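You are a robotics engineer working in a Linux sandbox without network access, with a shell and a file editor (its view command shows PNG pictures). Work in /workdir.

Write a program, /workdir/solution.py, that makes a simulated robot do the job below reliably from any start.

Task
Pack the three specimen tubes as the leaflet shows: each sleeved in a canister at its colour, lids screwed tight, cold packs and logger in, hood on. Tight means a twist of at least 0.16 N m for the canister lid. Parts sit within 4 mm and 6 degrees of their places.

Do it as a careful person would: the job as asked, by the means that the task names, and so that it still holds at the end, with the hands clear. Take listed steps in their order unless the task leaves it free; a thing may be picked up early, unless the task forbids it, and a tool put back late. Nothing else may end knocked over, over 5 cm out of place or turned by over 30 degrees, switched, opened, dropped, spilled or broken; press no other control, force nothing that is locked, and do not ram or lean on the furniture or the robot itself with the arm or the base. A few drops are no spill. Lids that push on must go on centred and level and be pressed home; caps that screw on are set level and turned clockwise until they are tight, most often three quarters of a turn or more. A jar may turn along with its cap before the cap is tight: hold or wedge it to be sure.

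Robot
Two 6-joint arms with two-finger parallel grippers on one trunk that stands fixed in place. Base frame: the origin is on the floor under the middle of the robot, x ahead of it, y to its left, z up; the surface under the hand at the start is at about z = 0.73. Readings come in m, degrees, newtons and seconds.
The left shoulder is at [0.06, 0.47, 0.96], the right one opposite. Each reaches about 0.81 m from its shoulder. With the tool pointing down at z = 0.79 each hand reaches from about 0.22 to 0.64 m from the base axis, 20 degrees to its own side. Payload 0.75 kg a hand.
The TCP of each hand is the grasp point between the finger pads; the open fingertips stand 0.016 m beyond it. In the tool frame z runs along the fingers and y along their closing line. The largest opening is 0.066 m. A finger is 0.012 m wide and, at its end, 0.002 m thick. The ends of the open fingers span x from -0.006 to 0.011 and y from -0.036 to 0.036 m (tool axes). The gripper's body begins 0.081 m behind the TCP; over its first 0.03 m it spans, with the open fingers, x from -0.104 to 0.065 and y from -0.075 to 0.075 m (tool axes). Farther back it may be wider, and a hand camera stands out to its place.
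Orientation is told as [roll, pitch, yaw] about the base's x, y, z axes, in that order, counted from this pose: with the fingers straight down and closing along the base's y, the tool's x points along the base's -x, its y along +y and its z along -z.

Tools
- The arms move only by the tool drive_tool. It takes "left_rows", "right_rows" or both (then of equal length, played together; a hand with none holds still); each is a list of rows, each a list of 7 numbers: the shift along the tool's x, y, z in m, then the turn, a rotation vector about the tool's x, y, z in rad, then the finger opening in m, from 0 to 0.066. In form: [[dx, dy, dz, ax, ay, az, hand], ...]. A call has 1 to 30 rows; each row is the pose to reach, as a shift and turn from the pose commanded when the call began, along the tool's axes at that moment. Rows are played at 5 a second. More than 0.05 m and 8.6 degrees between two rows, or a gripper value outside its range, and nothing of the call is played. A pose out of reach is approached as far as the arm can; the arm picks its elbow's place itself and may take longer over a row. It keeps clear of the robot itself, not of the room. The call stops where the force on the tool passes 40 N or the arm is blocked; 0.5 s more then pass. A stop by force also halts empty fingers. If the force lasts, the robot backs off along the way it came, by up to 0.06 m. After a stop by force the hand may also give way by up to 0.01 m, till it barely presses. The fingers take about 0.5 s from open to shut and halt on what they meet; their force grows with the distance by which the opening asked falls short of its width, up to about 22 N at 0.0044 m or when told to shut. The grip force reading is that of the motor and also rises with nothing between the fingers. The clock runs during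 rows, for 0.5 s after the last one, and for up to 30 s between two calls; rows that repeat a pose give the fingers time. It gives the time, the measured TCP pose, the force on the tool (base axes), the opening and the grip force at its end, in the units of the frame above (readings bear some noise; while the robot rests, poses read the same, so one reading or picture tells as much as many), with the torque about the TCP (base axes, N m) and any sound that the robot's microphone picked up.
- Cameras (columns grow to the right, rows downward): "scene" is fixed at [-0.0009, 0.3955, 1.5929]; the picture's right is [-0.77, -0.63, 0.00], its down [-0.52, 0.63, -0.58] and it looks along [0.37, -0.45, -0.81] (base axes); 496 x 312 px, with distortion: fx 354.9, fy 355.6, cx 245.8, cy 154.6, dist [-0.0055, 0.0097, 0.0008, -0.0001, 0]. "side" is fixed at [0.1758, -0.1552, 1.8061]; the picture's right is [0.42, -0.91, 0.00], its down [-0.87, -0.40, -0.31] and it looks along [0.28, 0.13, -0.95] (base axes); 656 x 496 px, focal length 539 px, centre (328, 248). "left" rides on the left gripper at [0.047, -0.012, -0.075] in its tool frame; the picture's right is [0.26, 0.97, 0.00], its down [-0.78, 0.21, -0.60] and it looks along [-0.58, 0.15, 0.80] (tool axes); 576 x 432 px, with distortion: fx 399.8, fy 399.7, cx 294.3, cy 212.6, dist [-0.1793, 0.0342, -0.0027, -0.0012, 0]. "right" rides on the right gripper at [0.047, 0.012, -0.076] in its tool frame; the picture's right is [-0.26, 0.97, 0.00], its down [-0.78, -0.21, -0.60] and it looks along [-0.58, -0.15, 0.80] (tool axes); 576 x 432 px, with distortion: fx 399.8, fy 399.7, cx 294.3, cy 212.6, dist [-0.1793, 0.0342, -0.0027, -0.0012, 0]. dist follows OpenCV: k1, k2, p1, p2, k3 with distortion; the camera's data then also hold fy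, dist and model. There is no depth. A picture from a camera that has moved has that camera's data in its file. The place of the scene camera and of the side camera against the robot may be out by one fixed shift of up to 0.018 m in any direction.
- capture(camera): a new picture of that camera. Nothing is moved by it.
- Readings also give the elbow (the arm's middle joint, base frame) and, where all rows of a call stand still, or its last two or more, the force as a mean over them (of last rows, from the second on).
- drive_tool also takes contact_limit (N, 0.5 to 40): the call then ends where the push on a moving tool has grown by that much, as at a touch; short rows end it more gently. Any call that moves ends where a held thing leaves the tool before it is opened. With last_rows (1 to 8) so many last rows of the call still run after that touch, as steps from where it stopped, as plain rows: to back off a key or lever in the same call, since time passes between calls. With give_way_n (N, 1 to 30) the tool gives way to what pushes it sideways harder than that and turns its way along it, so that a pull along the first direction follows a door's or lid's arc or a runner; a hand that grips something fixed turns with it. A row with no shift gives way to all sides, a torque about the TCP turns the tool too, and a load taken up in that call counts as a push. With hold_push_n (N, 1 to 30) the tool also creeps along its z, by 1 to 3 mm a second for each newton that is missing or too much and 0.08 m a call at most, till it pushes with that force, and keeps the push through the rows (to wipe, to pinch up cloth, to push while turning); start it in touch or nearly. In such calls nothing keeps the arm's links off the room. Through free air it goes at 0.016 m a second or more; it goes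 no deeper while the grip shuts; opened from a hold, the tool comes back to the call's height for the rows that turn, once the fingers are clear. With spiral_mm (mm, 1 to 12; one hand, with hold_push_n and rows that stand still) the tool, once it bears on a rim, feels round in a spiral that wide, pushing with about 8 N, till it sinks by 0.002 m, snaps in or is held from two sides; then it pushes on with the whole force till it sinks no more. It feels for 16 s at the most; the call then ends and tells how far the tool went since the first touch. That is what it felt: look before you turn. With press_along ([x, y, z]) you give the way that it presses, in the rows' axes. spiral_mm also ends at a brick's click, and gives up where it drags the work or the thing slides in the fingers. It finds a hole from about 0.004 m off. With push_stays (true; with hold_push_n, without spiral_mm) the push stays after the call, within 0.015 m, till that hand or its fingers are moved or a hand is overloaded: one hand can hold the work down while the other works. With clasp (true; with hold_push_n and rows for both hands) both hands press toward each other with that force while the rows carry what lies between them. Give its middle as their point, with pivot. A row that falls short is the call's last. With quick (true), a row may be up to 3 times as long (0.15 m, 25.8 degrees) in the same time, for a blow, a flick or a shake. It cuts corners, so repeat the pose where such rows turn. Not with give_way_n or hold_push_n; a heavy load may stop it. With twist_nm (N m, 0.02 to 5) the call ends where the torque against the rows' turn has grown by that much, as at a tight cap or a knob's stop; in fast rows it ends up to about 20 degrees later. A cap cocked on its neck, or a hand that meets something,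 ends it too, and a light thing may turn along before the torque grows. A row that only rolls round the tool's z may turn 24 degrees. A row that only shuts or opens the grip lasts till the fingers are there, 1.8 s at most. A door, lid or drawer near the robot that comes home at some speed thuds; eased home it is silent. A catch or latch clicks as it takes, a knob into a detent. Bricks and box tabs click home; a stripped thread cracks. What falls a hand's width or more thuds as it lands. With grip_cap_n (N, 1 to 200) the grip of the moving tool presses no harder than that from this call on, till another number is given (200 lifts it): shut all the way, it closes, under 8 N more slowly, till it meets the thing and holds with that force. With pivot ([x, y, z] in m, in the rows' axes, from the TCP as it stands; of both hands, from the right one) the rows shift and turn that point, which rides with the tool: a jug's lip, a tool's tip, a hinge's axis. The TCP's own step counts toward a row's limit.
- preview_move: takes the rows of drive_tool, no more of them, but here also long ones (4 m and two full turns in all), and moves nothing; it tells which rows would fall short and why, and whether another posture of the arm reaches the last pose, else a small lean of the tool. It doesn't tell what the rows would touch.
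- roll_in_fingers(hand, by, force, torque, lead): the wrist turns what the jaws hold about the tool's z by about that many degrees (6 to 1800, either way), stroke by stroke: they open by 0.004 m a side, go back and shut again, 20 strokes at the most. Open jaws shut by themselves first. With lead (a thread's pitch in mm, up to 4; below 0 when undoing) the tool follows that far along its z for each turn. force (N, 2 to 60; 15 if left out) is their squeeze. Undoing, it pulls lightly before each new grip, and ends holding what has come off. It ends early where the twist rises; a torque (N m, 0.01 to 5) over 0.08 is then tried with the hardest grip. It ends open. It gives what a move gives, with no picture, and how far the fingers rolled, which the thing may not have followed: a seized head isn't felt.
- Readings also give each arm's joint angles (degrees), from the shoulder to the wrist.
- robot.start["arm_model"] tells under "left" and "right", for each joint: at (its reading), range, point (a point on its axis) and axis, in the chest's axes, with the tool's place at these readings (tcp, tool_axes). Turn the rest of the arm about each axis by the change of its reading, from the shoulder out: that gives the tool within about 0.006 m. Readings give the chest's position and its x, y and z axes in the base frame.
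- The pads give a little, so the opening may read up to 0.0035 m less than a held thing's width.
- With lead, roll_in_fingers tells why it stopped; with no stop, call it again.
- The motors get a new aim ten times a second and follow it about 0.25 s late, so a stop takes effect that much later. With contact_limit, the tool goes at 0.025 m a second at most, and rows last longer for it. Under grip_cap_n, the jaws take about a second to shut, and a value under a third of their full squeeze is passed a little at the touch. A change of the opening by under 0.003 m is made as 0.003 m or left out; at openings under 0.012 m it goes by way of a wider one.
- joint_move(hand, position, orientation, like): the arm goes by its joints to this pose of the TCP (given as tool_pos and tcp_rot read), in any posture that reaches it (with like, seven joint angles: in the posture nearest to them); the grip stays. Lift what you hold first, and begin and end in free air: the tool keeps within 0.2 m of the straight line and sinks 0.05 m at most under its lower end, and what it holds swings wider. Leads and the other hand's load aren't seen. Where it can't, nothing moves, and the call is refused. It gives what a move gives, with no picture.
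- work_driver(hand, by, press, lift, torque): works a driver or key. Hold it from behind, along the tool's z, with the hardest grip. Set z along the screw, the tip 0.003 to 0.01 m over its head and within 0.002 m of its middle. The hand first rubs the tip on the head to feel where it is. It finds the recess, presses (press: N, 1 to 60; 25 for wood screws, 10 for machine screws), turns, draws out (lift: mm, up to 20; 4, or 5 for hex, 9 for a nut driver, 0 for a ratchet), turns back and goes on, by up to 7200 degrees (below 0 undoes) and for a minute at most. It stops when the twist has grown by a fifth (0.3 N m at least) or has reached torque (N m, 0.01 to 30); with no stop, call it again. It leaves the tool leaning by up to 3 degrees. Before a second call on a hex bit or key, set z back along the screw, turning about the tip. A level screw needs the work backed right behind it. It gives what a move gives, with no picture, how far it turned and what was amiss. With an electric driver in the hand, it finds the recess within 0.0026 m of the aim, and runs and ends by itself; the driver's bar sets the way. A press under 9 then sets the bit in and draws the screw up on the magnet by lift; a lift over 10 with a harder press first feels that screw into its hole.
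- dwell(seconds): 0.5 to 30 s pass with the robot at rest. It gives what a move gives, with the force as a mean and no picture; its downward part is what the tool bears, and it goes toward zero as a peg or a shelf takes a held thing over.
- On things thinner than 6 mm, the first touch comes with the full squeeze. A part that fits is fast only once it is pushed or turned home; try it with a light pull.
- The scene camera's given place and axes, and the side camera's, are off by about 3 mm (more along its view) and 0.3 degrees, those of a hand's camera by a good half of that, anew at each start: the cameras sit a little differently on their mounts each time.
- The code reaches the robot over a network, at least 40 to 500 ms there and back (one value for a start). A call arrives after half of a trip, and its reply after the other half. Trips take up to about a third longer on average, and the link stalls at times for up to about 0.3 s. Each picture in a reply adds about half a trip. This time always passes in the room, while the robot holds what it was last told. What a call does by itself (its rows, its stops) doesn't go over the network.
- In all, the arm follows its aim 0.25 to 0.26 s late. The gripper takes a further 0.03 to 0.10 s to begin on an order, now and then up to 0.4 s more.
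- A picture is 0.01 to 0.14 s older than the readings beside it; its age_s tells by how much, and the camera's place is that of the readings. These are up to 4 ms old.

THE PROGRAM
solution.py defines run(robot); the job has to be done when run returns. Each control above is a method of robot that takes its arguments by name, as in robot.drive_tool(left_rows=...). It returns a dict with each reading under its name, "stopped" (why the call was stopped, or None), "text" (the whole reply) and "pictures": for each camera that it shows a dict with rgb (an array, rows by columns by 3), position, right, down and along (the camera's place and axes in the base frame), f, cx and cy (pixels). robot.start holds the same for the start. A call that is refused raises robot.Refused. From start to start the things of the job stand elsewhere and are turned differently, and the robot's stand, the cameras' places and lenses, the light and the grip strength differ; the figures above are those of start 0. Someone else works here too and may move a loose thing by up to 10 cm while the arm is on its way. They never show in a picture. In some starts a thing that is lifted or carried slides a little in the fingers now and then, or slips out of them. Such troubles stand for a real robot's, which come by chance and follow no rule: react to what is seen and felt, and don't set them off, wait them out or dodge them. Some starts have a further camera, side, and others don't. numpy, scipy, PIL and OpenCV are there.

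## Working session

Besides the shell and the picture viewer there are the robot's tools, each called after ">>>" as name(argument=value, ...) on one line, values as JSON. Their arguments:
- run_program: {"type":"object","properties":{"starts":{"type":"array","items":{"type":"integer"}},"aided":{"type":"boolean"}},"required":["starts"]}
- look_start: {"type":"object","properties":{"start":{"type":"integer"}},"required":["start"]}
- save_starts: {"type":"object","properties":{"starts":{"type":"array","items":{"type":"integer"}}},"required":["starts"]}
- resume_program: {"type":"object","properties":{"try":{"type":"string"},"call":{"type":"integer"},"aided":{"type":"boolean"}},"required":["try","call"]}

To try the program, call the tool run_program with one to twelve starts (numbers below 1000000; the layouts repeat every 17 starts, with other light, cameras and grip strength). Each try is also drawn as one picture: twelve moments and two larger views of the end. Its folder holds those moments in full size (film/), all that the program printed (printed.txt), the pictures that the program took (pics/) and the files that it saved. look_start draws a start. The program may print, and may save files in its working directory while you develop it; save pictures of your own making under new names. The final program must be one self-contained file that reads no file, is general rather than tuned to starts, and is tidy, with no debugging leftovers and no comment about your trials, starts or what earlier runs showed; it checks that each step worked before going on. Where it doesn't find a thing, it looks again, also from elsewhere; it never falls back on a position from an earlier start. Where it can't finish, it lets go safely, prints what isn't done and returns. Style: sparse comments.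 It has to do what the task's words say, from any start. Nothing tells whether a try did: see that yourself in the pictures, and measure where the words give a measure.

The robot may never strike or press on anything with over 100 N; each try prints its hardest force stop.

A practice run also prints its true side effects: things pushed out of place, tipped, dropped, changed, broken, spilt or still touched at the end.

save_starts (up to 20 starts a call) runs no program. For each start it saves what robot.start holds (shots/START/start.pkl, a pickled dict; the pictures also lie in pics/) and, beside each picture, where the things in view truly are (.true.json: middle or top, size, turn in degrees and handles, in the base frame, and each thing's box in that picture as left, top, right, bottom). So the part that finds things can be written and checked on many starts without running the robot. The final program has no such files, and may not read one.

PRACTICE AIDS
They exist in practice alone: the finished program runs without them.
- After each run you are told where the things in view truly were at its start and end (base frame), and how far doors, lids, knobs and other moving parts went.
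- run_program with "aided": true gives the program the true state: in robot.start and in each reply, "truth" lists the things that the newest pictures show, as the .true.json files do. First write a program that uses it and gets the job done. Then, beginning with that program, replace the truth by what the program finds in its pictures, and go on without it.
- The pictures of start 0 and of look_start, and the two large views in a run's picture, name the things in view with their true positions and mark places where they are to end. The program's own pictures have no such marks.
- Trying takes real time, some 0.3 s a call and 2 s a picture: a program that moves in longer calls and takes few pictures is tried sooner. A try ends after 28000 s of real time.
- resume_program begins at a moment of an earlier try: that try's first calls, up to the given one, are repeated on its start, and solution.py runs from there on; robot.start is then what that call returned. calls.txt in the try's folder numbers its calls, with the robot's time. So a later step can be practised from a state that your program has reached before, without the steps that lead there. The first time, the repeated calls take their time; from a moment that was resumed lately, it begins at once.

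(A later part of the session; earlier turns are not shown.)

```bash
cd /workdir; cat src/f_plan.py
```

```text
# ---------------------------------------------------------------- planning

HOVER = 0.014
PLAY = vec(7, 3.5) * MM
STROKE_STEP, STROKE_LIFT = 6 * DEG, 0.035


def over(x):
    return np.maximum(x, 0) ** 2


def strain(q):
    """How awkward joint angles are; inf for none."""
    a = q / DEG
    cost = (0.5 * over((-48 - a[..., 2]) / 8) + over((28 - a[..., 4]) / 15) + over((a[..., 4] - 100) / 12)
            + 0.6 * (a[..., 3] / 100) ** 2 + (a[..., 5] / 130) ** 4
            + 7 * over(1 - np.minimum(q - Q_LOW, Q_HIGH - q) / Q_RESERVE).sum(-1))
    return np.where(np.isnan(cost), np.inf, cost)


class Goal:
    """Where a part is to sit: on the mat, or sunk by depth into the tray or another part.

    It is guided over the last stretch, snug, and may be let go up to drop above its seat.
    """

    def __init__(self, T, depth=0.0, drop=0.0, inside=None, lean=False, snug=None):
        self.T, self.depth, self.drop, self.inside, self.lean = T, depth, drop, inside, lean
        self.snug = depth if snug is None else snug
        self.anchor = inside and inside.T

    def mouth(self, kind):
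        return apply(self.T, (self.snug - kind.half) * EZ)

    def drift(self, kind):
        """How far the mouth of the hole has moved since the goal was set."""
        if not self.inside:
            return np.zeros(3)
        return (apply(self.inside.T @ inv(self.anchor), self.mouth(kind)) - self.mouth(kind)) * (1, 1, 0)

    def seated(self, part):
        """The seated pose that is nearest to the part's own."""
        poses = self.T @ part.kind.turns
        return shifted(poses[np.argmax(poses[:, :3, 0] @ part.T[:3, 0])], self.drift(part.kind))

    def offset(self, part):
        """How far a part is beside and above its seat, and its angle to it."""
        d = gap(part.T, self.seated(part))
        angle = between(part.T[:3, 2], EZ) if part.kind.round else norm(d[3:])
        return norm(d[:2]), d[2], angle

    def holds(self, part):
        beside, above, angle = self.offset(part)
        return beside < 4 * MM and abs(above) < 3 * MM and angle < 5.5 * DEG

    def way_out(self, T):
        return T[..., :3, 2] if self.lean else EZ

    def variants(self, kind):
        """Poses at which the part may be let go, how far above its seat they are and what that costs."""
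        found = [(self.T, 0.0, 0.0)]
        for angle in (-3, -5, -7, -9, -11, -13, 3, 5, 7, 9, 11, 13) * self.lean:
            rise = self.depth - min(0.02, 0.005 + 0.0013 / math.tan(abs(angle) * DEG))
            mouth = apply(self.T, (self.depth - kind.half - 0.008) * EZ)
            T = turned(shifted(self.T, rise * EZ), mouth, rot(self.T[:3, 0] * angle * DEG))
            found.append((T, rise, 2 + abs(angle) / 2))
        poses, rises, costs = (np.repeat(column, len(kind.turns), 0) for column in map(np.array, zip(*found)))
        return poses @ np.tile(kind.turns, (len(found), 1, 1)), rises, costs


class Way:
    """One way for an arm to hold a part at a pose."""

    def __init__(self, arm, grip, width, T, opening, goal=None, rise=0.0):
        self.arm, self.grip, self.width, self.T, self.opening = arm, grip, width, T, opening
        self.goal, self.rise = goal, rise


class Ways:
    """For each grip the cheapest way to take a part at a goal or to leave it there.

    floor is a lower bound on each grip's cost, exact once check has tested that grip for collisions.
    slack is how much closer than usual the fingers may come to other things.
    """

    def __init__(self, arm, kind, goal, obstacles, slack, grips=None, extra=0.0):
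        self.arm, self.goal, self.obstacles, self.slack = arm, goal, obstacles, slack
        self.grips, self.widths, costs = grips or (kind.grips, kind.widths, kind.costs / 2)
        self.poses, self.rises, pose_costs = goal.variants(kind)
        tilt = between(np.einsum('vij,gj->gvi', self.poses[:, :3, :3], self.grips[:, :3, 2]), -EZ)
        self.costs = np.full(tilt.shape, np.inf)
        g, v = np.nonzero(tilt < 78 * DEG)
        tools = self.poses[v] @ self.grips[g]
        cost = strain(arm.solve(tools))
        fine = cost < np.inf
        g, v, tools, cost = g[fine], v[fine], tools[fine], cost[fine]
        lifted = shifted(tools, (goal.depth + HOVER - self.rises[v])[:, None] * goal.way_out(self.poses[v]))
        cost = np.maximum(cost, np.maximum(strain(arm.solve(lifted)), strain(arm.solve(backed(tools, 0.04)))))
        self.costs[g, v] = cost + 0.6 * (tilt[g, v] / (45 * DEG)) ** 2 + costs[g] + pose_costs[v] + extra
        self.floor = self.costs.min(1)
        self.best = {}

    def check(self, g):
        self.floor[g], self.best[g] = np.inf, None
        openings = np.minimum(self.widths[g] + 2 * PLAY, FULL_OPEN)
        drops = np.arange(0, self.goal.drop + 1e-6, 0.004)
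        order = np.argsort(self.costs[g])
        for batch in np.array_split(order, len(order) // 4 + 1):
            batch = batch[self.costs[g, batch] < self.floor[g]]
            if not len(batch):
                break
            poses = self.poses[batch, None]
            poses = shifted(poses, drops[:, None] * self.goal.way_out(poses))
            q = self.arm.solve(poses @ self.grips[g])
            shut = clearance(apply(poses @ self.grips[g], finger_points(self.widths[g])), 0.0, self.obstacles, 0.01)
            for k, opening in enumerate(openings):
                room = np.minimum(shut, clearance(*self.arm.spheres(q, opening), self.obstacles, 0.01))
                room = np.nan_to_num(room + self.slack) / MM
                cost = self.costs[g, batch, None] + drops / 0.012 + over((6 - room) / 4) + 0.5 * k
                cost[(room < 1.2) | np.isnan(q[..., 0]) | (self.rises[batch, None] * drops > 0)] = np.inf
                i, j = np.unravel_index(cost.argmin(), cost.shape)
                if cost[i, j] < self.floor[g]:
                    self.floor[g] = cost[i, j]
                    self.best[g] = Way(self.arm, self.grips[g], self.widths[g], poses[i, j], opening, self.goal,
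                                       self.rises[batch[i]] + drops[j])
                if self.floor[g] < self.costs[g, batch[0]] + 0.5:
                    break


class InHand:
    """Stands in for the Ways to take a part that an arm already holds."""

    def __init__(self, arm):
        self.arm, self.floor, self.grips = arm, np.zeros(1), inv(arm.hold)[None]
        self.best = {0: Way(arm, inv(arm.hold), arm.width, None, min(arm.width + 0.014, FULL_OPEN))}


def cheapest(tables, bound=np.inf, barred=()):
    """The cost and the ways of the grip that suits all tables best, if that costs less than bound."""
    while True:
        total = sum(table.floor for table in tables)
        total[list(barred)] = np.inf
        g = int(total.argmin())
        if total[g] >= bound:
            return np.inf, None, None
        unchecked = [table for table in tables if g not in table.best]
        if not unchecked:
            return total[g], [table.best[g] for table in tables], g
        unchecked[0].check(g)


def alike(grips, grip):
    return (norm(grips[:, :3, 3] - grip[:3, 3]) < 0.007) & (norm(grips[:, :3, 1:3] - grip[:3, 1:3]).max(1) < 0.15)


def ranked(table, count, bound):
    """The cheapest ways that differ clearly from each other, with their costs."""
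    found, barred = [], []
    while len(found) < count:
        cost, ways, _ = cheapest([table], bound, barred)
        if ways is None:
            break
        found.append((cost, ways[0]))
        barred += list(np.flatnonzero(alike(table.grips, ways[0].grip)))
    return found


class Plan:
    """How to take a part, and then either where to leave it or how to pass it to the other hand."""

    def __init__(self, cost=np.inf, take=None, leave=None, meet=None):
        self.cost, self.take, self.leave, self.meet = cost, take, leave, meet


class Planner:
    def __init__(self, sight, arms):
        self.sight, self.arms = sight, arms
        self.unseen = [Body(slab(ZONE[:, 0] / MM, ZONE[:, 1] / MM, 0, 135, SLATE))]
        self.slack = 0.0

    def obstacles(self, *without):
        room = self.sight.fixtures + [LEAFLET] + [Body(PEDESTAL, arm.base) for arm in self.arms]
        return [b for b in room + self.sight.parts + self.unseen if b not in without]

    def where_it_is(self, part):
        """The goal that describes a resting part: depth is how far it has to rise to be free."""
        rises = np.arange(0.01, 0.1, 0.004)
        holders = self.sight.fixtures + [p for p in self.sight.parts if p.placed and p is not part]
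        room = clearance(apply(shifted(part.T, rises[:, None] * EZ), part.kind.skin), 0.0, holders)
        return Goal(part.T, rises[np.argmax(room > 0.006)] - 0.004)

    def spots(self, part):
        """Free places on the mat to stand a part on, the handiest for both arms first."""
        xy = grid(np.arange(-0.16, 0.11, 0.015), np.arange(-0.2, 0.33, 0.015))
        room = clearance(np.c_[xy, np.full(len(xy), 0.021)][:, None], 0.0, self.obstacles(part, MAT, TABLE), 0.08)
        reach = np.max([norm(xy - arm.base[:2, 3]) for arm in self.arms], 0)
        cost = np.where(room > norm(part.shape.hi[:2]) + 0.008, reach - 1.5 * room, np.inf)
        for _ in range(4):
            k = cost.argmin()
            if cost[k] < np.inf:
                for yaw in [0] if part.kind.round else np.arange(0, 360 / len(part.kind.turns), 30) * DEG:
                    yield Goal(pose(np.r_[xy[k], MAT_TOP * MM + part.kind.half], rz(yaw)))
            cost[norm(xy - xy[k]) < 0.06] = np.inf

    def plan(self, part, goal, barred=()):
        """The cheapest start toward a goal: straight, by way of the mat, or from hand to hand."""
        kind = part.kind
        table = functools.partial(Ways, kind=kind, obstacles=self.obstacles(part), slack=min(self.slack, 0.004))
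        arms = [part.holder] if part.holder else self.arms
        held = part.holder and (inv(part.holder.hold)[None], [part.holder.width], np.zeros(1))
        start = None if held else self.where_it_is(part)
        too_steep = 99.0 * (kind.widths > WIDE) * (abs(part.T[2, 1]) < 0.82)
        grips = kind.grips, kind.widths, kind.costs / 2 + too_steep
        takes = {arm: InHand(arm) if held else table(arm, goal=start, grips=grips) for arm in arms}
        for way in barred:
            if way.arm in takes and not held:
                near = alike(kind.grips, way.grip)
                takes[way.arm].costs[near] += 1
                takes[way.arm].floor[near] += 1
        finals = {arm: table(arm, goal=goal) for arm in self.arms}
        best = Plan()
        for arm in arms:
            final = table(arm, goal=goal, grips=held) if held else finals[arm]
            cost, ways, _ = cheapest([takes[arm], final], min(best.cost, 24))
            best = Plan(cost, *ways) if ways else best
        onward = {arm: [finals[arm]] for arm in self.arms}
        if best.cost > kind.detour + 1 and kind is not HOOD:
            for spot in self.spots(part) if kind.stands or (self.slack and not kind.round) else ():
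                rest = min(cheapest([table(arm, goal=spot), finals[arm]], 12)[0] for arm in self.arms)
                if rest + kind.detour > best.cost:
                    continue
                for arm in arms:
                    leave = table(arm, goal=spot, grips=held, extra=rest + kind.detour)
                    cost, ways, _ = cheapest([takes[arm], leave], min(best.cost, 20))
                    best = Plan(cost, *ways) if ways else best
                if len(onward[arms[0].other]) < 2 and rest < np.inf:
                    for arm in self.arms:
                        onward[arm].append(table(arm, goal=spot, extra=rest + kind.detour))
                if best.cost < rest + kind.detour + 1.2 < kind.detour + 4:
                    break
            for arm in arms:
                best = self.passing(kind, takes[arm], onward[arm.other], best)
        return best

    def passing(self, kind, takes, onward, best):
        """A plan that passes the part to the other hand, if there is one better than best."""
        toll = 3.0 if not kind.stands else 5.0
        gives = ranked(takes, 40, min(best.cost - toll, 8))
        if not gives:
            return best
        bound = min(best.cost - toll - gives[0][0], 22)
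        gets = [found for table in onward for found in ranked(table, 40, bound)]
        giver = takes.arm
        pairs = sorted(((a + b + toll, give, get) for a, give in gives for b, get in gets), key=lambda p: p[0])
        tries = 0
        for cost, give, get in pairs:
            if cost > best.cost - 0.3 or tries > 12:
                break
            grips = kind.turns @ get.grip
            grips = grips[between(grips[:, :3, 2], give.grip[:3, 2]) > 60 * DEG]
            if not len(grips) or norm(grips[:, :3, 3] - give.grip[:3, 3]).max() < 0.014:
                continue
            pts = apply(grips, np.vstack([finger_points(get.width), finger_points(get.width + 0.014), PALM]))
            room = clearance(pts, 0.0, [Body(gripper_shape(round(w, 3)), give.grip)
                                        for w in (give.width, give.opening)], 0.012) / MM
            if room.max() < 4.5:
                continue
            tries += 1
            awkward, T, k = self.meeting(giver, give.grip, grips[room >= 4.5], over((11 - room[room >= 4.5]) / 5))
            if cost + awkward < best.cost:
                meet = Way(giver.other, grips[room >= 4.5][k], get.width, T, get.width + 0.014)
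                best = Plan(cost + awkward, give, meet=meet)
        return best

    def meeting(self, giver, grip, others, costs):
        """The handiest pose in the air for a part in one grip to be taken by one of the others."""
        middle = (giver.base[:3, 3] + giver.other.base[:3, 3]) / 2
        places = vec(middle[0], middle[1], 0) + grid((0.26, 0.33), (-0.06, 0, 0.06), (0.24,))
        R = leaning(*(grid(np.arange(-20, 141, 20) * -giver.side, np.arange(0, 111, 18), np.arange(-90, 91, 22.5))
                      * DEG).T)
        tools = pose(places[:, None], R).reshape(-1, 4, 4)
        first = giver.solve(tools)
        handy = np.maximum(strain(first), strain(giver.solve(backed(tools, 0.06)))) < 2
        tools, first = tools[handy], first[handy]
        parts = tools @ inv(grip)
        taking = parts[:, None] @ others
        second = giver.other.solve(taking)
        cost = (strain(first)[:, None] + np.maximum(strain(second), strain(giver.other.solve(backed(taking, 0.07))))
                + costs + 0.15 * between(parts[:, :3, 2], EZ)[:, None] ** 2)
        for i, k in zip(*np.unravel_index(np.argsort(cost, None)[:30], cost.shape)):
            if cost[i, k] == np.inf:
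                break
            room = [clearance(*arm.spheres(q, 0.04), self.obstacles(giver.part))
                    for arm, q in ((giver, first[i]), (giver.other, second[i, k]))]
            apart = clearance(giver.other.links(second[i, k]), LINK_RADII, giver.bodies(first[i], 0.04))
            if min(room) > 0.03 and apart > 0.02:
                return cost[i, k] / 2, parts[i], k
        return np.inf, None, None

    def raised(self, arm, q, rise):
        """A tool pose higher than at q, drawn in as far as the arm needs; None if there is none."""
        T = shifted(arm.tool(q), rise * EZ)
        inward = unit((arm.base[:3, 3] - T[:3, 3]) * (1, 1, 0))
        found = shifted(T, np.arange(0, 1.5 * rise, 0.01)[:, None] * inward)
        found = found[strain(arm.solve(found)) < max(strain(q), 3) + 1]
        return found[0] if len(found) else None

    def route(self, arm, goal, margin=0.02):
        """Rows of joint angles on a free way to goal: straight up, across and straight down.

        None if there is no such way, or if the other arm is within a margin of the goal.
        """
        obstacles = self.obstacles(arm.part) + arm.other.bodies()
        load = (arm.hold, arm.part.kind) if arm.part else ()
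        opening = arm.width if arm.part else max(arm.width, arm.opening)

        def room(q):
            return clearance(*arm.spheres(q, opening, *load), obstacles, 0.025)

        def exits(q, sideways):
            """Straight ways out from q, each with its cost and the room at its end."""
            here, start = room(q), arm.tool(q)
            ends = [(rise, self.raised(arm, q, rise)) for rise in (0.025, 0.05, 0.08, 0.12, 0.17, 0.23)]
            if sideways:
                ways = [-start[:3, 2], unit(EZ - start[:3, 2]), *unit(rz(np.arange(6) * 60 * DEG)[:, :, 0] + 0.3 * EZ)]
                ends += [(2 * length, shifted(start, length * way)) for way in ways for length in (0.05, 0.11)]
            found = [(0.0, q[None], here)]
            for cost, T in ends:
                rows = np.full((1, 6), np.nan) if T is None else arm.line(start, T, 0.02)
                rooms = room(rows) if not np.isnan(rows).any() else [-1]
                if min(rooms) > min(here - 0.002, 0.006):
                    found.append((cost, np.vstack([q, rows]), rooms[-1]))
            return found

        def free(a, b, near_a, near_b):
            q = np.linspace(a, b, 3 + int(np.abs(b - a) @ vec(50, 50, 35, 15, 18, 8)))
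            at = arm.tool(q)[:, :3, 3]
            need = np.minimum(near_a - 0.002 + 0.2 * norm(at - at[0]), near_b - 0.002 + 0.2 * norm(at - at[-1]))
            return np.all(room(q) >= np.minimum(need, 0.02))

        if clearance(*arm.spheres(goal, opening, *load), arm.other.bodies(), margin) < margin:
            return None
        for sideways in (False, True):
            ups, downs = exits(arm.q, sideways), exits(goal, sideways)
            pairs = sorted(itertools.product(ups, downs), key=lambda p: sum(c - 6 * min(r, 0.015) for c, _, r in p))
            for (_, up, a), (_, down, b) in pairs[:80]:
                if free(up[-1], down[-1], a, b):
                    return np.vstack([up[1:], arm.swing(up[-1], down[-1]), down[-2::-1]])
            vias = np.array([arm.home, self.tucked(arm, goal), self.tucked(arm, arm.q)])
            if sideways:
                scatter = np.random.default_rng(0).normal(0, 20 * DEG, (12, 1, 6))
                vias = np.clip((vias + scatter).reshape(-1, 6), Q_LOW + 0.1, Q_HIGH - 0.1)
            for via in vias[room(vias) > 0.02]:
                up = next((rows for _, rows, r in ups if free(rows[-1], via, r, 0.025)), None)
                down = up is not None and next((rows for _, rows, r in downs if free(via, rows[-1], 0.025, r)), False)
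                if down is not False:
                    return np.vstack([up[1:], arm.swing(up[-1], via), arm.swing(via, down[-1]), down[-2::-1]])
        return None

    def tucked(self, arm, q):
        return np.r_[q[0], arm.home[1:3], q[3] / 2, (q[4] + arm.home[4]) / 2, q[5]]

    def way_back(self, arm, T, opening, part, shy=False):
        """A tool pose clear of a part, from which open fingers slide straight onto it to T."""
        found, up = [], unit(EZ - T[2, 1] * T[:3, 1])
        for share, length in itertools.product((0, 0.35, 0.7, 1), (0.065, 0.05, 0.035)):
            back = unit(share * up - (1 - share) * T[:3, 2]) * length
            q = arm.solve(shifted(T, np.linspace(0.2, 1, 5)[:, None] * back))
            if not np.isnan(q).any():
                spheres = arm.spheres(q, opening)
                room = min(clearance(*spheres, self.obstacles(part), 0.01).min(),
                           clearance(*spheres, arm.other.bodies() * shy, 0.02).min() - 0.01)
                free = clearance(spheres[0][-1], spheres[1], [part], 0.015)
                found.append((share - 25 * length - 400 * room - 100 * free + 0.3 * strain(q[-1]), back))
        if not found:
            raise Setback(f'no room for the {arm.name} hand at the {part.kind.name}')
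        return shifted(T, min(found, key=lambda f: f[0])[1])

    def stroke(self, lid):
        """An arm and its tool poses for the longest handy clockwise turn of a lid."""
        yaws = -np.arange(0, 2 * math.pi - 1e-6, STROKE_STEP)
        high = (np.abs(apply(LID.grips, vec(2, 0, 4) * MM)[:, 2] - 0.01) < 1e-6) & (LID.costs < 0.1)
        grips = LID.grips[high & (LID.grips[:, 2, 2] < -0.4)]
        tools = pose(lid.at, rz(yaws)) @ grips[:, None]
        runs = []
        for arm in self.arms:
            q = arm.solve(tools)
            cost = np.maximum(strain(q), strain(arm.solve(shifted(tools, STROKE_LIFT * EZ))))
            fine = cost < 4
            fine[fine] = clearance(*arm.spheres(q[fine], 0.062), self.obstacles(lid), 0.01) > 3 * MM
            for g, start in zip(*np.nonzero(fine)):
                span = (start + np.arange(26)) % len(yaws)
                smooth = np.r_[True, np.abs(np.diff(q[g, span], axis=0)).max(1) < 20 * DEG]
                span = span[:np.argmin(np.r_[fine[g, span] & smooth, False])]
                price = 3 * between(grips[g, :3, 2], -EZ) + 0.5 * cost[g, span].mean() - len(span) / 4
                runs.append((price, arm, tools[g, span]))
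        runs = [run for run in runs if len(run[2]) > 4]
        if not runs:
            raise Setback('no room to turn the lid')
        return min(runs, key=lambda run: run[0])[1:]

    def lay_down(self, arm):
        """A tool pose at which what the arm holds rests on a free place, upright if it can be."""
        part, behind = arm.part, -arm.hold[2, :3]
        ups = [EZ, -EZ, unit(behind * (1, 1, 0))] if part.kind.round else np.vstack([EYE, -EYE])
        rests = np.array([resting(part.kind, up) for up in ups if up @ behind > 0.2])
        places = grid(np.arange(-0.17, 0.11, 0.025), np.arange(-0.4, 0.41, 0.025), [MAT_TOP * MM])
        poses = (pose(places[:, None], rz(np.arange(0, 360, 45) * DEG))[:, :, None] @ rests).reshape(-1, 4, 4)
        tools = poses @ inv(arm.hold)
        q = arm.solve(tools)
        cost = np.maximum(strain(q), strain(arm.solve(shifted(tools, 0.03 * EZ))))
        fine = np.flatnonzero(cost < 4)
        room = np.minimum(clearance(apply(poses[fine], part.kind.skin), 0.0, self.obstacles(part, MAT, TABLE)),
                          3 * clearance(*arm.spheres(q[fine], min(arm.width + 0.014, FULL_OPEN)), self.obstacles(part)))
        if not np.any(room > 0.004):
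            raise Setback(f'no room to set the {part.kind.name} down')
        upright = poses[fine, 2, 2] * (0.06 if part.kind.stands or part.kind is HOOD else 0.02)
        merit = room + upright - 0.003 * cost[fine] - 0.03 * np.abs(poses[fine, 1, 3])
        return tools[fine[np.argmax(merit - (room <= 0.004))]]

    def poke(self, part, points, sides=(0,), touching=1):
        """An arm, its opening and tool poses that lead a fingertip through points; so many last ones touch the part.

        sides are the fingers that may do it: 0 for both of them shut, 1 or -1 for one of the open ones.
        """
        R = leaning(*(grid(np.arange(-180, 180, 30), np.arange(0, 61, 10), np.arange(-180, 180, 15)) * DEG).T)
        found = []
        for arm, side in itertools.product(self.arms, sides):
            tools = pose(np.array(points) - (R @ (FINGERTIP + side * FULL_OPEN / 2 * EY))[:, None], R[:, None])
            q = arm.solve(tools)
            cost = strain(q).max(1) + 2 * between(R[:, :, 2], -EZ) ** 2
            best = np.argsort(cost)[:min(np.isfinite(cost).sum(), 700)]
            pts, radii = arm.spheres(q[best], abs(side) * FULL_OPEN)
            room = np.minimum(clearance(pts, radii, self.obstacles(part), 0.008).min(1),
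                              clearance(pts[:, :-touching], radii, [part], 0.008).min(1))
            found += [(cost[k] + over((0.008 - r) / 0.003), arm, abs(side) * FULL_OPEN, tools[k])
                      for k, r in zip(best, room) if r > 0.002]
        if not found:
            raise Setback(f'no room to push the {part.kind.name}')
        return min(found, key=lambda f: f[0])[1:]

    def slide_for(self, part):
        """The shift that a flat cold pack needs to lie level and back from the table's edge, or None."""
        if part.kind is not PACK or abs(part.T[2, 1]) < 0.9 or part.at[2] > 0.0155:
            return None
        along, across = unit(part.T[:3, [0, 2]].T * (1, 1, 0))
        snug = (MAT_X[0] - MAT_BORDER) * MM - PACK.half
        if abs(across[0]) > 0.7 and part.at[0] < snug - 0.003:
            return across / across[0] * (snug + 0.002 - part.at[0])
        level = between(np.abs(part.T[:3, 1]), EZ) < 2 * DEG and part.at[2] < 0.011
        if level and (part.at[0] < snug + 0.004 or clearance(apply(part.T, PACK.skin), 0.0, [MAT]) > 0.004):
            return None
        flat = pose(np.r_[part.at[:2], 0.01], np.c_[along, np.cross(across, along), across])
        for length, way in itertools.product(np.arange(0.008, 0.05, 0.004), (across, -across, along, -along)):
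            there = shifted(flat, length * way)
            if there[0, 3] > snug and clearance(apply(there, PACK.skin), 0.0, self.obstacles(part, TABLE)) > 0.008:
                return length * way
        return None

    def escape_for(self, part):
        """The way that takes a cold pack off what it leans on, or else away from tall things and the table's edge."""
        face = part.T[:3, 1] * np.sign(part.T[2, 1])
        if face[2] < 0.9:
            return unit(face * (1, 1, 0))
        ways = unit(part.T[:3, [0, 2, 0, 2]].T * (1, 1, 0)) * vec(1, 1, -1, -1)[:, None]
        there = part.at + 0.022 * ways
        tall = [self.sight.tray] + [p for p in self.sight.parts if p is not part]
        room = clearance((there + 0.02 * EZ)[:, None], 0.0, tall, 0.15)
        return ways[np.argmax(room - 3 * np.maximum(-0.16 - there[:, 0], 0))]

    def vantages(self, arm, target, taste, others=(), distances=(0.2, 0.25, 0.3, 0.36, 0.42)):
        """A few joint angles from which the hand's camera sees target; taste prices direction and distance."""
        outward = target - arm.base[:3, 3]
        turns = grid(np.arange(-75, 76, 15), np.arange(-40, 71, 10), np.arange(-75, 76, 25)) * DEG
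        R = leaning(math.atan2(outward[1], outward[0]) + turns[:, 0], turns[:, 1], turns[:, 2])
        views = R @ arm.mount[:3, :3] @ unit(vec(0, -0.1, 1))
        far = np.array(distances)[:, None]
        eyes = target - far[..., None] * views
        q = arm.solve(pose(eyes - R @ arm.mount[:3, 3], R))
        cost = 0.5 * strain(q) + np.nan_to_num(taste(views, far, q) + 0.25 * norm(q - arm.q))
        camera = arm.tool() @ arm.mount
        to = target - camera[:3, 3]
        aimed = between(unit(to), camera[:3, :3] @ unit(vec(0, -0.15, 1))) < 17 * DEG
        cost = np.r_[cost.ravel(), taste(unit(to), norm(to), arm.q) - 0.5 if aimed else np.inf]
        q, eyes = np.vstack([q.reshape(-1, 6), arm.q]), np.vstack([eyes.reshape(-1, 3), camera[:3, 3]])
        order = np.argsort(cost)[:min(np.isfinite(cost).sum(), 1500)]
        marks, given = target + grid(*[(-0.012, 0.012)] * 3), []
        for batch in np.array_split(order, len(order) // 20 + 1):
            room = clearance(*arm.spheres(q[batch], FULL_OPEN), self.obstacles() + list(others), 0.04)
            for k in batch[room > 0.032]:
                met = trace(list(others) + [LEAFLET] + [p for p in self.sight.parts if p.kind is HOOD and not p.holder
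                                                        and norm(p.at[:2] - target[:2]) > 0.14],
                            eyes[k], unit(marks - eyes[k]))[0]
                if np.mean(met < norm(marks - eyes[k]) - 0.015) < 0.3 and all(norm(eyes[k] - e) > 0.05 for e in given):
                    yield arm.q if k == len(q) - 1 else q[k]
                    given.append(eyes[k])
                    if len(given) > 4:
                        return
```

```bash
cd /workdir; cat src/d_arm.py; cat /tmp/snap60.txt /tmp/snap54.txt
```

```text
# ---------------------------------------------------------------- one arm: its calibration and its motion

FULL_OPEN, WIDE = 0.066, 0.063
SAG_PER_NM = vec(0, 0.155, 0.157, 0.55, 0.3, 0.3) * DEG
FRICTION = vec(0.15, 0.2, 0.4, 0.16, 0.17, 0.18) * DEG
FRICTION_PER_NM = vec(0, 0.08, 0, 0, 0, 0) * DEG
MODEL_DOUBT = np.r_[[0.015] * 3, vec(0.5, 0.5, 1.5, 1, 0.7, 0.7, 3, 2.5, 2.5) * DEG, [0.002] * 3, [0.2 * DEG] * 3]
LINK_RADII = np.r_[[0.05] * 4, [0.045] * 7, 0.04, 0.04]


def covariance(shift, turn):
    """From spreads in mm and degrees, each one number or three."""
    return np.diag(np.r_[np.ones(3) * shift * MM, np.ones(3) * turn * DEG] ** 2)


VIEW_NOISE = covariance(0.35, 0.08)


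def eased(n):
    t = np.arange(1, n + 1) / n
    return t * t * (3 - 2 * t)


class Arm:
    """Joint angles q are as read; the true tool pose is base * fk(q + bias), learnt from the hand camera."""

    def __init__(self, robot, name, world):
        self.robot, self.name = robot, name
        self.side = 1 if name == 'left' else -1
        self.shoulder = pose((0.06, 0.47 * self.side, 0.96))
        self.opening, self.part, self.hold, self.first_hold = FULL_OPEN, None, None, None
        self.read(robot.start)
        self.command, self.adrift = self.reading, True
        self.sag, self.friction = np.zeros(6), FRICTION
        self.read_mount = inv(self.reading) @ Picture(robot.start['pictures'][name]).read
        self.given_base = inv(world) @ self.shoulder
        self.base, self.bias, self.mount = self.given_base, np.zeros(6), self.read_mount
        self.doubt, self.views = np.diag(MODEL_DOUBT ** 2), []
        self.home = ik(pose((0.2, -0.04 * self.side, 0.12), leaning(0, 0)))
        self.other = None

    def read(self, reply):
        a, flip = np.asarray(reply[self.name + '_joint angles']), -self.side
        self.q = vec(flip * a[0], a[1], a[3] - 90, flip * a[4], a[5], flip * a[6]) * DEG
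        self.width = reply[self.name + '_width']
        self.force = np.asarray(reply[self.name + '_wrist_force'])
        self.moment = np.asarray(reply[self.name + '_moment'])
        self.reading = pose(reply[self.name + '_tool_pos'], from_rpy(reply[self.name + '_tcp_rot']))
        self.sharpen(self.reading, 0.04)

    def sharpen(self, reading, turn):
        """Takes the rounding out of the joint angles with the help of a tool pose."""
        T, points, axes = chain(self.q)
        J, W = twists(axes, points, T[:3, 3]), np.linalg.inv(covariance(0.05, turn))
        miss = gap(inv(self.shoulder) @ reading, T)
        self.q = self.q + np.linalg.solve(J.T @ W @ J + np.eye(6) / (0.04 * DEG) ** 2, J.T @ W @ miss)
        if self.part and self.part.holder is self:
            self.part.T = self.tool() @ self.hold

    def tool(self, q=None):
        return self.base @ fk((self.q if q is None else q) + self.bias)

    def solve(self, T):
        """Joint angles for tool poses; nan where there are none."""
        q = ik(inv(self.base) @ T) - self.bias
        return np.where(((q > Q_LOW) & (q < Q_HIGH)).all(-1, keepdims=True), q, np.nan)

    def camera(self, q):
        """The camera's pose and how it changes with the calibration."""
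        T, points, axes = chain(q + self.bias)
        T = self.base @ T @ self.mount
        at, R = T[:3, 3], T[:3, :3]
        return T, np.hstack([np.eye(6)[:, :3], twists(EYE, self.base[:3, 3], at),
                             twists(axes @ self.base[:3, :3].T, apply(self.base, points), at), np.kron(np.eye(2), R)])

    def learn(self, q, T, information, slope):
        """Adds a view whose edges put the camera near T, and fits the calibration to all views."""
        damp = np.linalg.inv(np.eye(6) + information @ VIEW_NOISE)
        A, b = damp @ information, damp @ slope
        self.views.append((q, T, A, b, np.linalg.pinv(A + 1e-3 * np.eye(6))))
        for rounds in range(4 if len(self.views) < 10 else 1):
            hessian = np.diag(MODEL_DOUBT ** -2)
            gradient = -hessian @ np.r_[gap(self.base, self.given_base), self.bias,
                                        gap(inv(self.read_mount) @ self.mount, pose())]
            for k, (q, T, A, b, spread) in enumerate(self.views):
                expected, H = self.camera(q)
                pull = b - A @ gap(expected, T)
                fresh = rounds == 0 and k == len(self.views) - 1
                weight = 1 if fresh else 1 / (1 + pull @ spread @ pull / 40)
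                hessian, gradient = hessian + weight * H.T @ A @ H, gradient + weight * H.T @ pull
            self.doubt = np.linalg.inv(hessian)
            step = self.doubt @ gradient
            self.base, self.bias = nudged(self.base, step[:6]), self.bias + step[6:12]
            self.mount = self.mount @ pose(step[12:15], rot(step[15:]))

    def links(self, q):
        """Centres of spheres of LINK_RADII along the arm."""
        T, points, _ = chain(q + self.bias)
        elbow, wrist = points[..., 2:3, :], points[..., 3:4, :]
        t = np.linspace(0, 1, 7)[:, None]
        return apply(self.base, np.concatenate([elbow * vec(0.3, 0.5, 0.7, 0.85)[:, None], elbow + t * (wrist - elbow),
                                                wrist + vec(0.035, 0.07)[:, None] * T[..., None, :3, 2]], -2))

    def spheres(self, q, opening, hold=None, kind=None):
        """Points and radii that stand for the arm, its gripper and what it holds."""
        pts = [finger_points(opening), PALM] + ([apply(hold, kind.skin)] if kind else [])
        radii = np.concatenate([np.full(len(p), r) for p, r in zip(pts, (0, 5 * MM, 0))] + [LINK_RADII])
        return np.concatenate([apply(self.tool(q), np.vstack(pts)), self.links(q)], -2), radii

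    def bodies(self, q=None, opening=None, grow=0.0):
        """The gripper and the links as bodies."""
        q = self.q if q is None else q
        links = self.links(q)
        found = [Body(gripper_shape(round(self.width if opening is None else opening, 3), grow), self.tool(q))]
        for a, b in ((self.base[:3, 3], links[4]), (links[4], links[10])):
            link = Shape([Solid(rect(90, 90), -45, norm(b - a) / MM + 45, SLATE)])
            found.append(Body(link, pose(a, levelled(pose(), unit(b - a))[:3, :3].T)))
        return found

    def aims(self, q, ways):
        """The joint commands that bring soft, sticking joints to q, as they move the given ways."""
        torques = weight_torques(q, self.part.kind.mass if self.part else 0.0)
        return q - SAG_PER_NM * torques - self.sag + ways * (self.friction + FRICTION_PER_NM * np.abs(torques))

    def call(self, control, **options):
        try:
            reply = getattr(self.robot, control)(**options)
        except self.robot.Refused as refusal:
            raise Setback(f'{control} was refused: {refusal}') from refusal
        self.read(reply)
        self.other.read(reply)
        return reply

    def lose_track(self):
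        self.command, self.adrift = self.shoulder @ fk(self.aims(self.q, 0)), True

    def regain_track(self):
        """In free air, makes the commanded pose known again; rows are counted from it."""
        if self.adrift:
            q = np.clip(self.q, Q_LOW, Q_HIGH - vec(0, 1, 0, 0, 0, 0) * DEG)
            command = self.shoulder @ fk(self.aims(q, 0))
            like = np.insert(q / DEG * vec(-self.side, 1, 1, -self.side, 1, -self.side) + (0, 0, 90, 0, 0, 0), 2, 0)
            self.call('joint_move', hand=self.name, position=command[:3, 3].tolist(),
                      orientation=to_rpy(command[:3, :3]).tolist(), like=like.tolist())
            self.command, self.adrift = command, False

    def rows(self, commands):
        local = inv(self.command) @ commands
        return np.c_[local[:, :3, 3], rotvec(local[:, :3, :3]), np.full(len(local), self.opening)]

    def commands(self, path, slight=0.015 * DEG):
        """The poses to command for joint angles, and the way in which each joint moves last.

        A joint's friction is made up for where it moves by more than slight in a row.
        """
        full = np.vstack([self.q, path])
        ways = np.tanh(np.diff(full, axis=0) / slight)
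        ways[-1] = np.tanh((path[-1] - full[max(len(path) - 3, 0)]) / (2 * slight))
        aims = self.aims(path, ways)
        filled = [self.command]
        for command in self.shoulder @ fk(np.vstack([aims, aims[-1], self.aims(path[-1], 0)])):
            d = gap(command, filled[-1])
            n = int(max(norm(d[:3]) / 0.049, norm(d[3:]) / (8.4 * DEG))) + 1
            filled += [nudged(filled[-1], d * k / n) for k in range(1, n)] + [command]
        return np.array(filled[1:]), ways[-1]

    def reaches(self, path):
        """Whether the robot would let the arm follow these joint angles."""
        if np.isnan(path).any():
            return False
        rows = self.rows(self.commands(path)[0])
        rows = rows[np.linspace(0, len(rows) - 1, min(len(rows), 30)).astype(int)]
        return 'short by' not in self.robot.preview_move(**{self.name + '_rows': rows.tolist()})['text']

    def send(self, commands, **options):
        """Plays commanded poses (base frame); returns why they were cut short, or None."""
        while len(commands):
            rows = self.rows(commands[:30])
            rows = rows[:1 + np.argmax(np.r_[norm(rows[1:, 3:6]) > 2.8, True])]
            reply = self.call('drive_tool', **{self.name + '_rows': rows.tolist()}, **options)
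            stopped = reply['stopped'] or next((line for line in reply['text'].split('\n') if 'short by' in line), None)
            if stopped:
                self.lose_track()
                return stopped
            self.command, commands = commands[len(rows) - 1], commands[len(rows):]
        return None

    def play(self, path, free=False, slight=0.015 * DEG, **options):
        """Follows joint angles, one set to a row; in free air it learns how the joints fall short."""
        if np.isnan(path).any():
            raise Setback(f'out of the {self.name} arm\'s reach')
        start = self.q
        commands, ways = self.commands(path, slight)
        stopped = self.send(commands, **options)
        if free and not stopped and norm(gap(self.tool(), self.tool(path[-1])) * (1, 1, 1, 0.2, 0.2, 0.2)) > 0.02:
            self.lose_track()
            return f'the {self.name} hand is off its course'
        if free and not stopped and not self.adrift:
            error = np.clip(self.q - path[-1], -0.4 * DEG, 0.4 * DEG) * (np.abs(path[-1] - start) > 0.5 * DEG)
            note('servo', self.name, (self.q - path[-1]) / DEG, ways.round(), mmdeg(gap(self.tool(), self.tool(path[-1]))))  #dev
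            self.sag, self.friction = self.sag + 0.1 * error, self.friction - 0.08 * error * ways
        return stopped

    def set_fingers(self, opening, squeeze=200):
        self.opening = float(np.clip(opening, 0, FULL_OPEN))
        return self.send(np.array([self.command] * (2 if opening else 5)), grip_cap_n=squeeze)

    def swing(self, a, b, step=0.036):
        """Rows along a straight line in joint space."""
        T = fk(a + np.linspace(0, 1, 7)[:, None] * (b - a))
        length = max(norm(np.diff(T[:, :3, 3], axis=0)).max() * 6, 0.25 * np.abs(b - a).max(),
                     0.32 * 6 * norm(rotvec(T[1:, :3, :3] @ T[:-1, :3, :3].swapaxes(1, 2))).max())
        return a + eased(int(1.4 * length / step) + 2)[:, None] * (b - a)

    def line(self, A, B, step=0.012):
        """Rows along a straight line of the tool; they hold nan where it is out of reach."""
        d = gap(B, A)
        n = int(1.4 * max(norm(d[:3]), 0.32 * norm(d[3:])) / step) + 2
        return self.solve(np.array([nudged(A, d * t) for t in eased(n)]))

    def glide(self, T, step=0.012, **options):
        path = self.line(self.tool(), T, step)
        if np.isnan(path[-1]).any():
            raise Setback(f'out of the {self.name} arm\'s reach')
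        return self.play(path[~np.isnan(path).any(1)], **options)

    def trail(self, poses, step):
        """Rows through tool poses in straight lines."""
        return np.vstack([self.line(A, B, step) for A, B in zip([self.tool()] + poses, poses)])

    def take(self, part):
        """Notes that the fingers hold a part as it now stands."""
        self.hold = inv(self.tool()) @ part.T
        self.first_hold = self.first_hold if self.part is part else self.hold
        self.part, part.holder = part, self

    def give_up(self):
        if self.part.holder is self:
            self.part.holder = None
        self.part = self.hold = None

    def miss(self, T, point):
        """How far a point that rides with the tool is from where the tool pose T would have it."""
        return apply(T, point) - apply(self.tool(), point)

    def settle(self, T, point=vec(0, 0, 0), tolerance=1.0 * MM):
        """Goes to T in free air, and again while a point that rides with the tool is not where T has it."""
        for _ in range(3):
            stopped = self.glide(T, 0.008, free=True)
            note('settle', self.name, (self.miss(T, point) / MM).round(1))  #dev
            if stopped or norm(self.miss(T, point) * (1, 1, 0.4)) < tolerance:
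                break
        return stopped
saved 603
```

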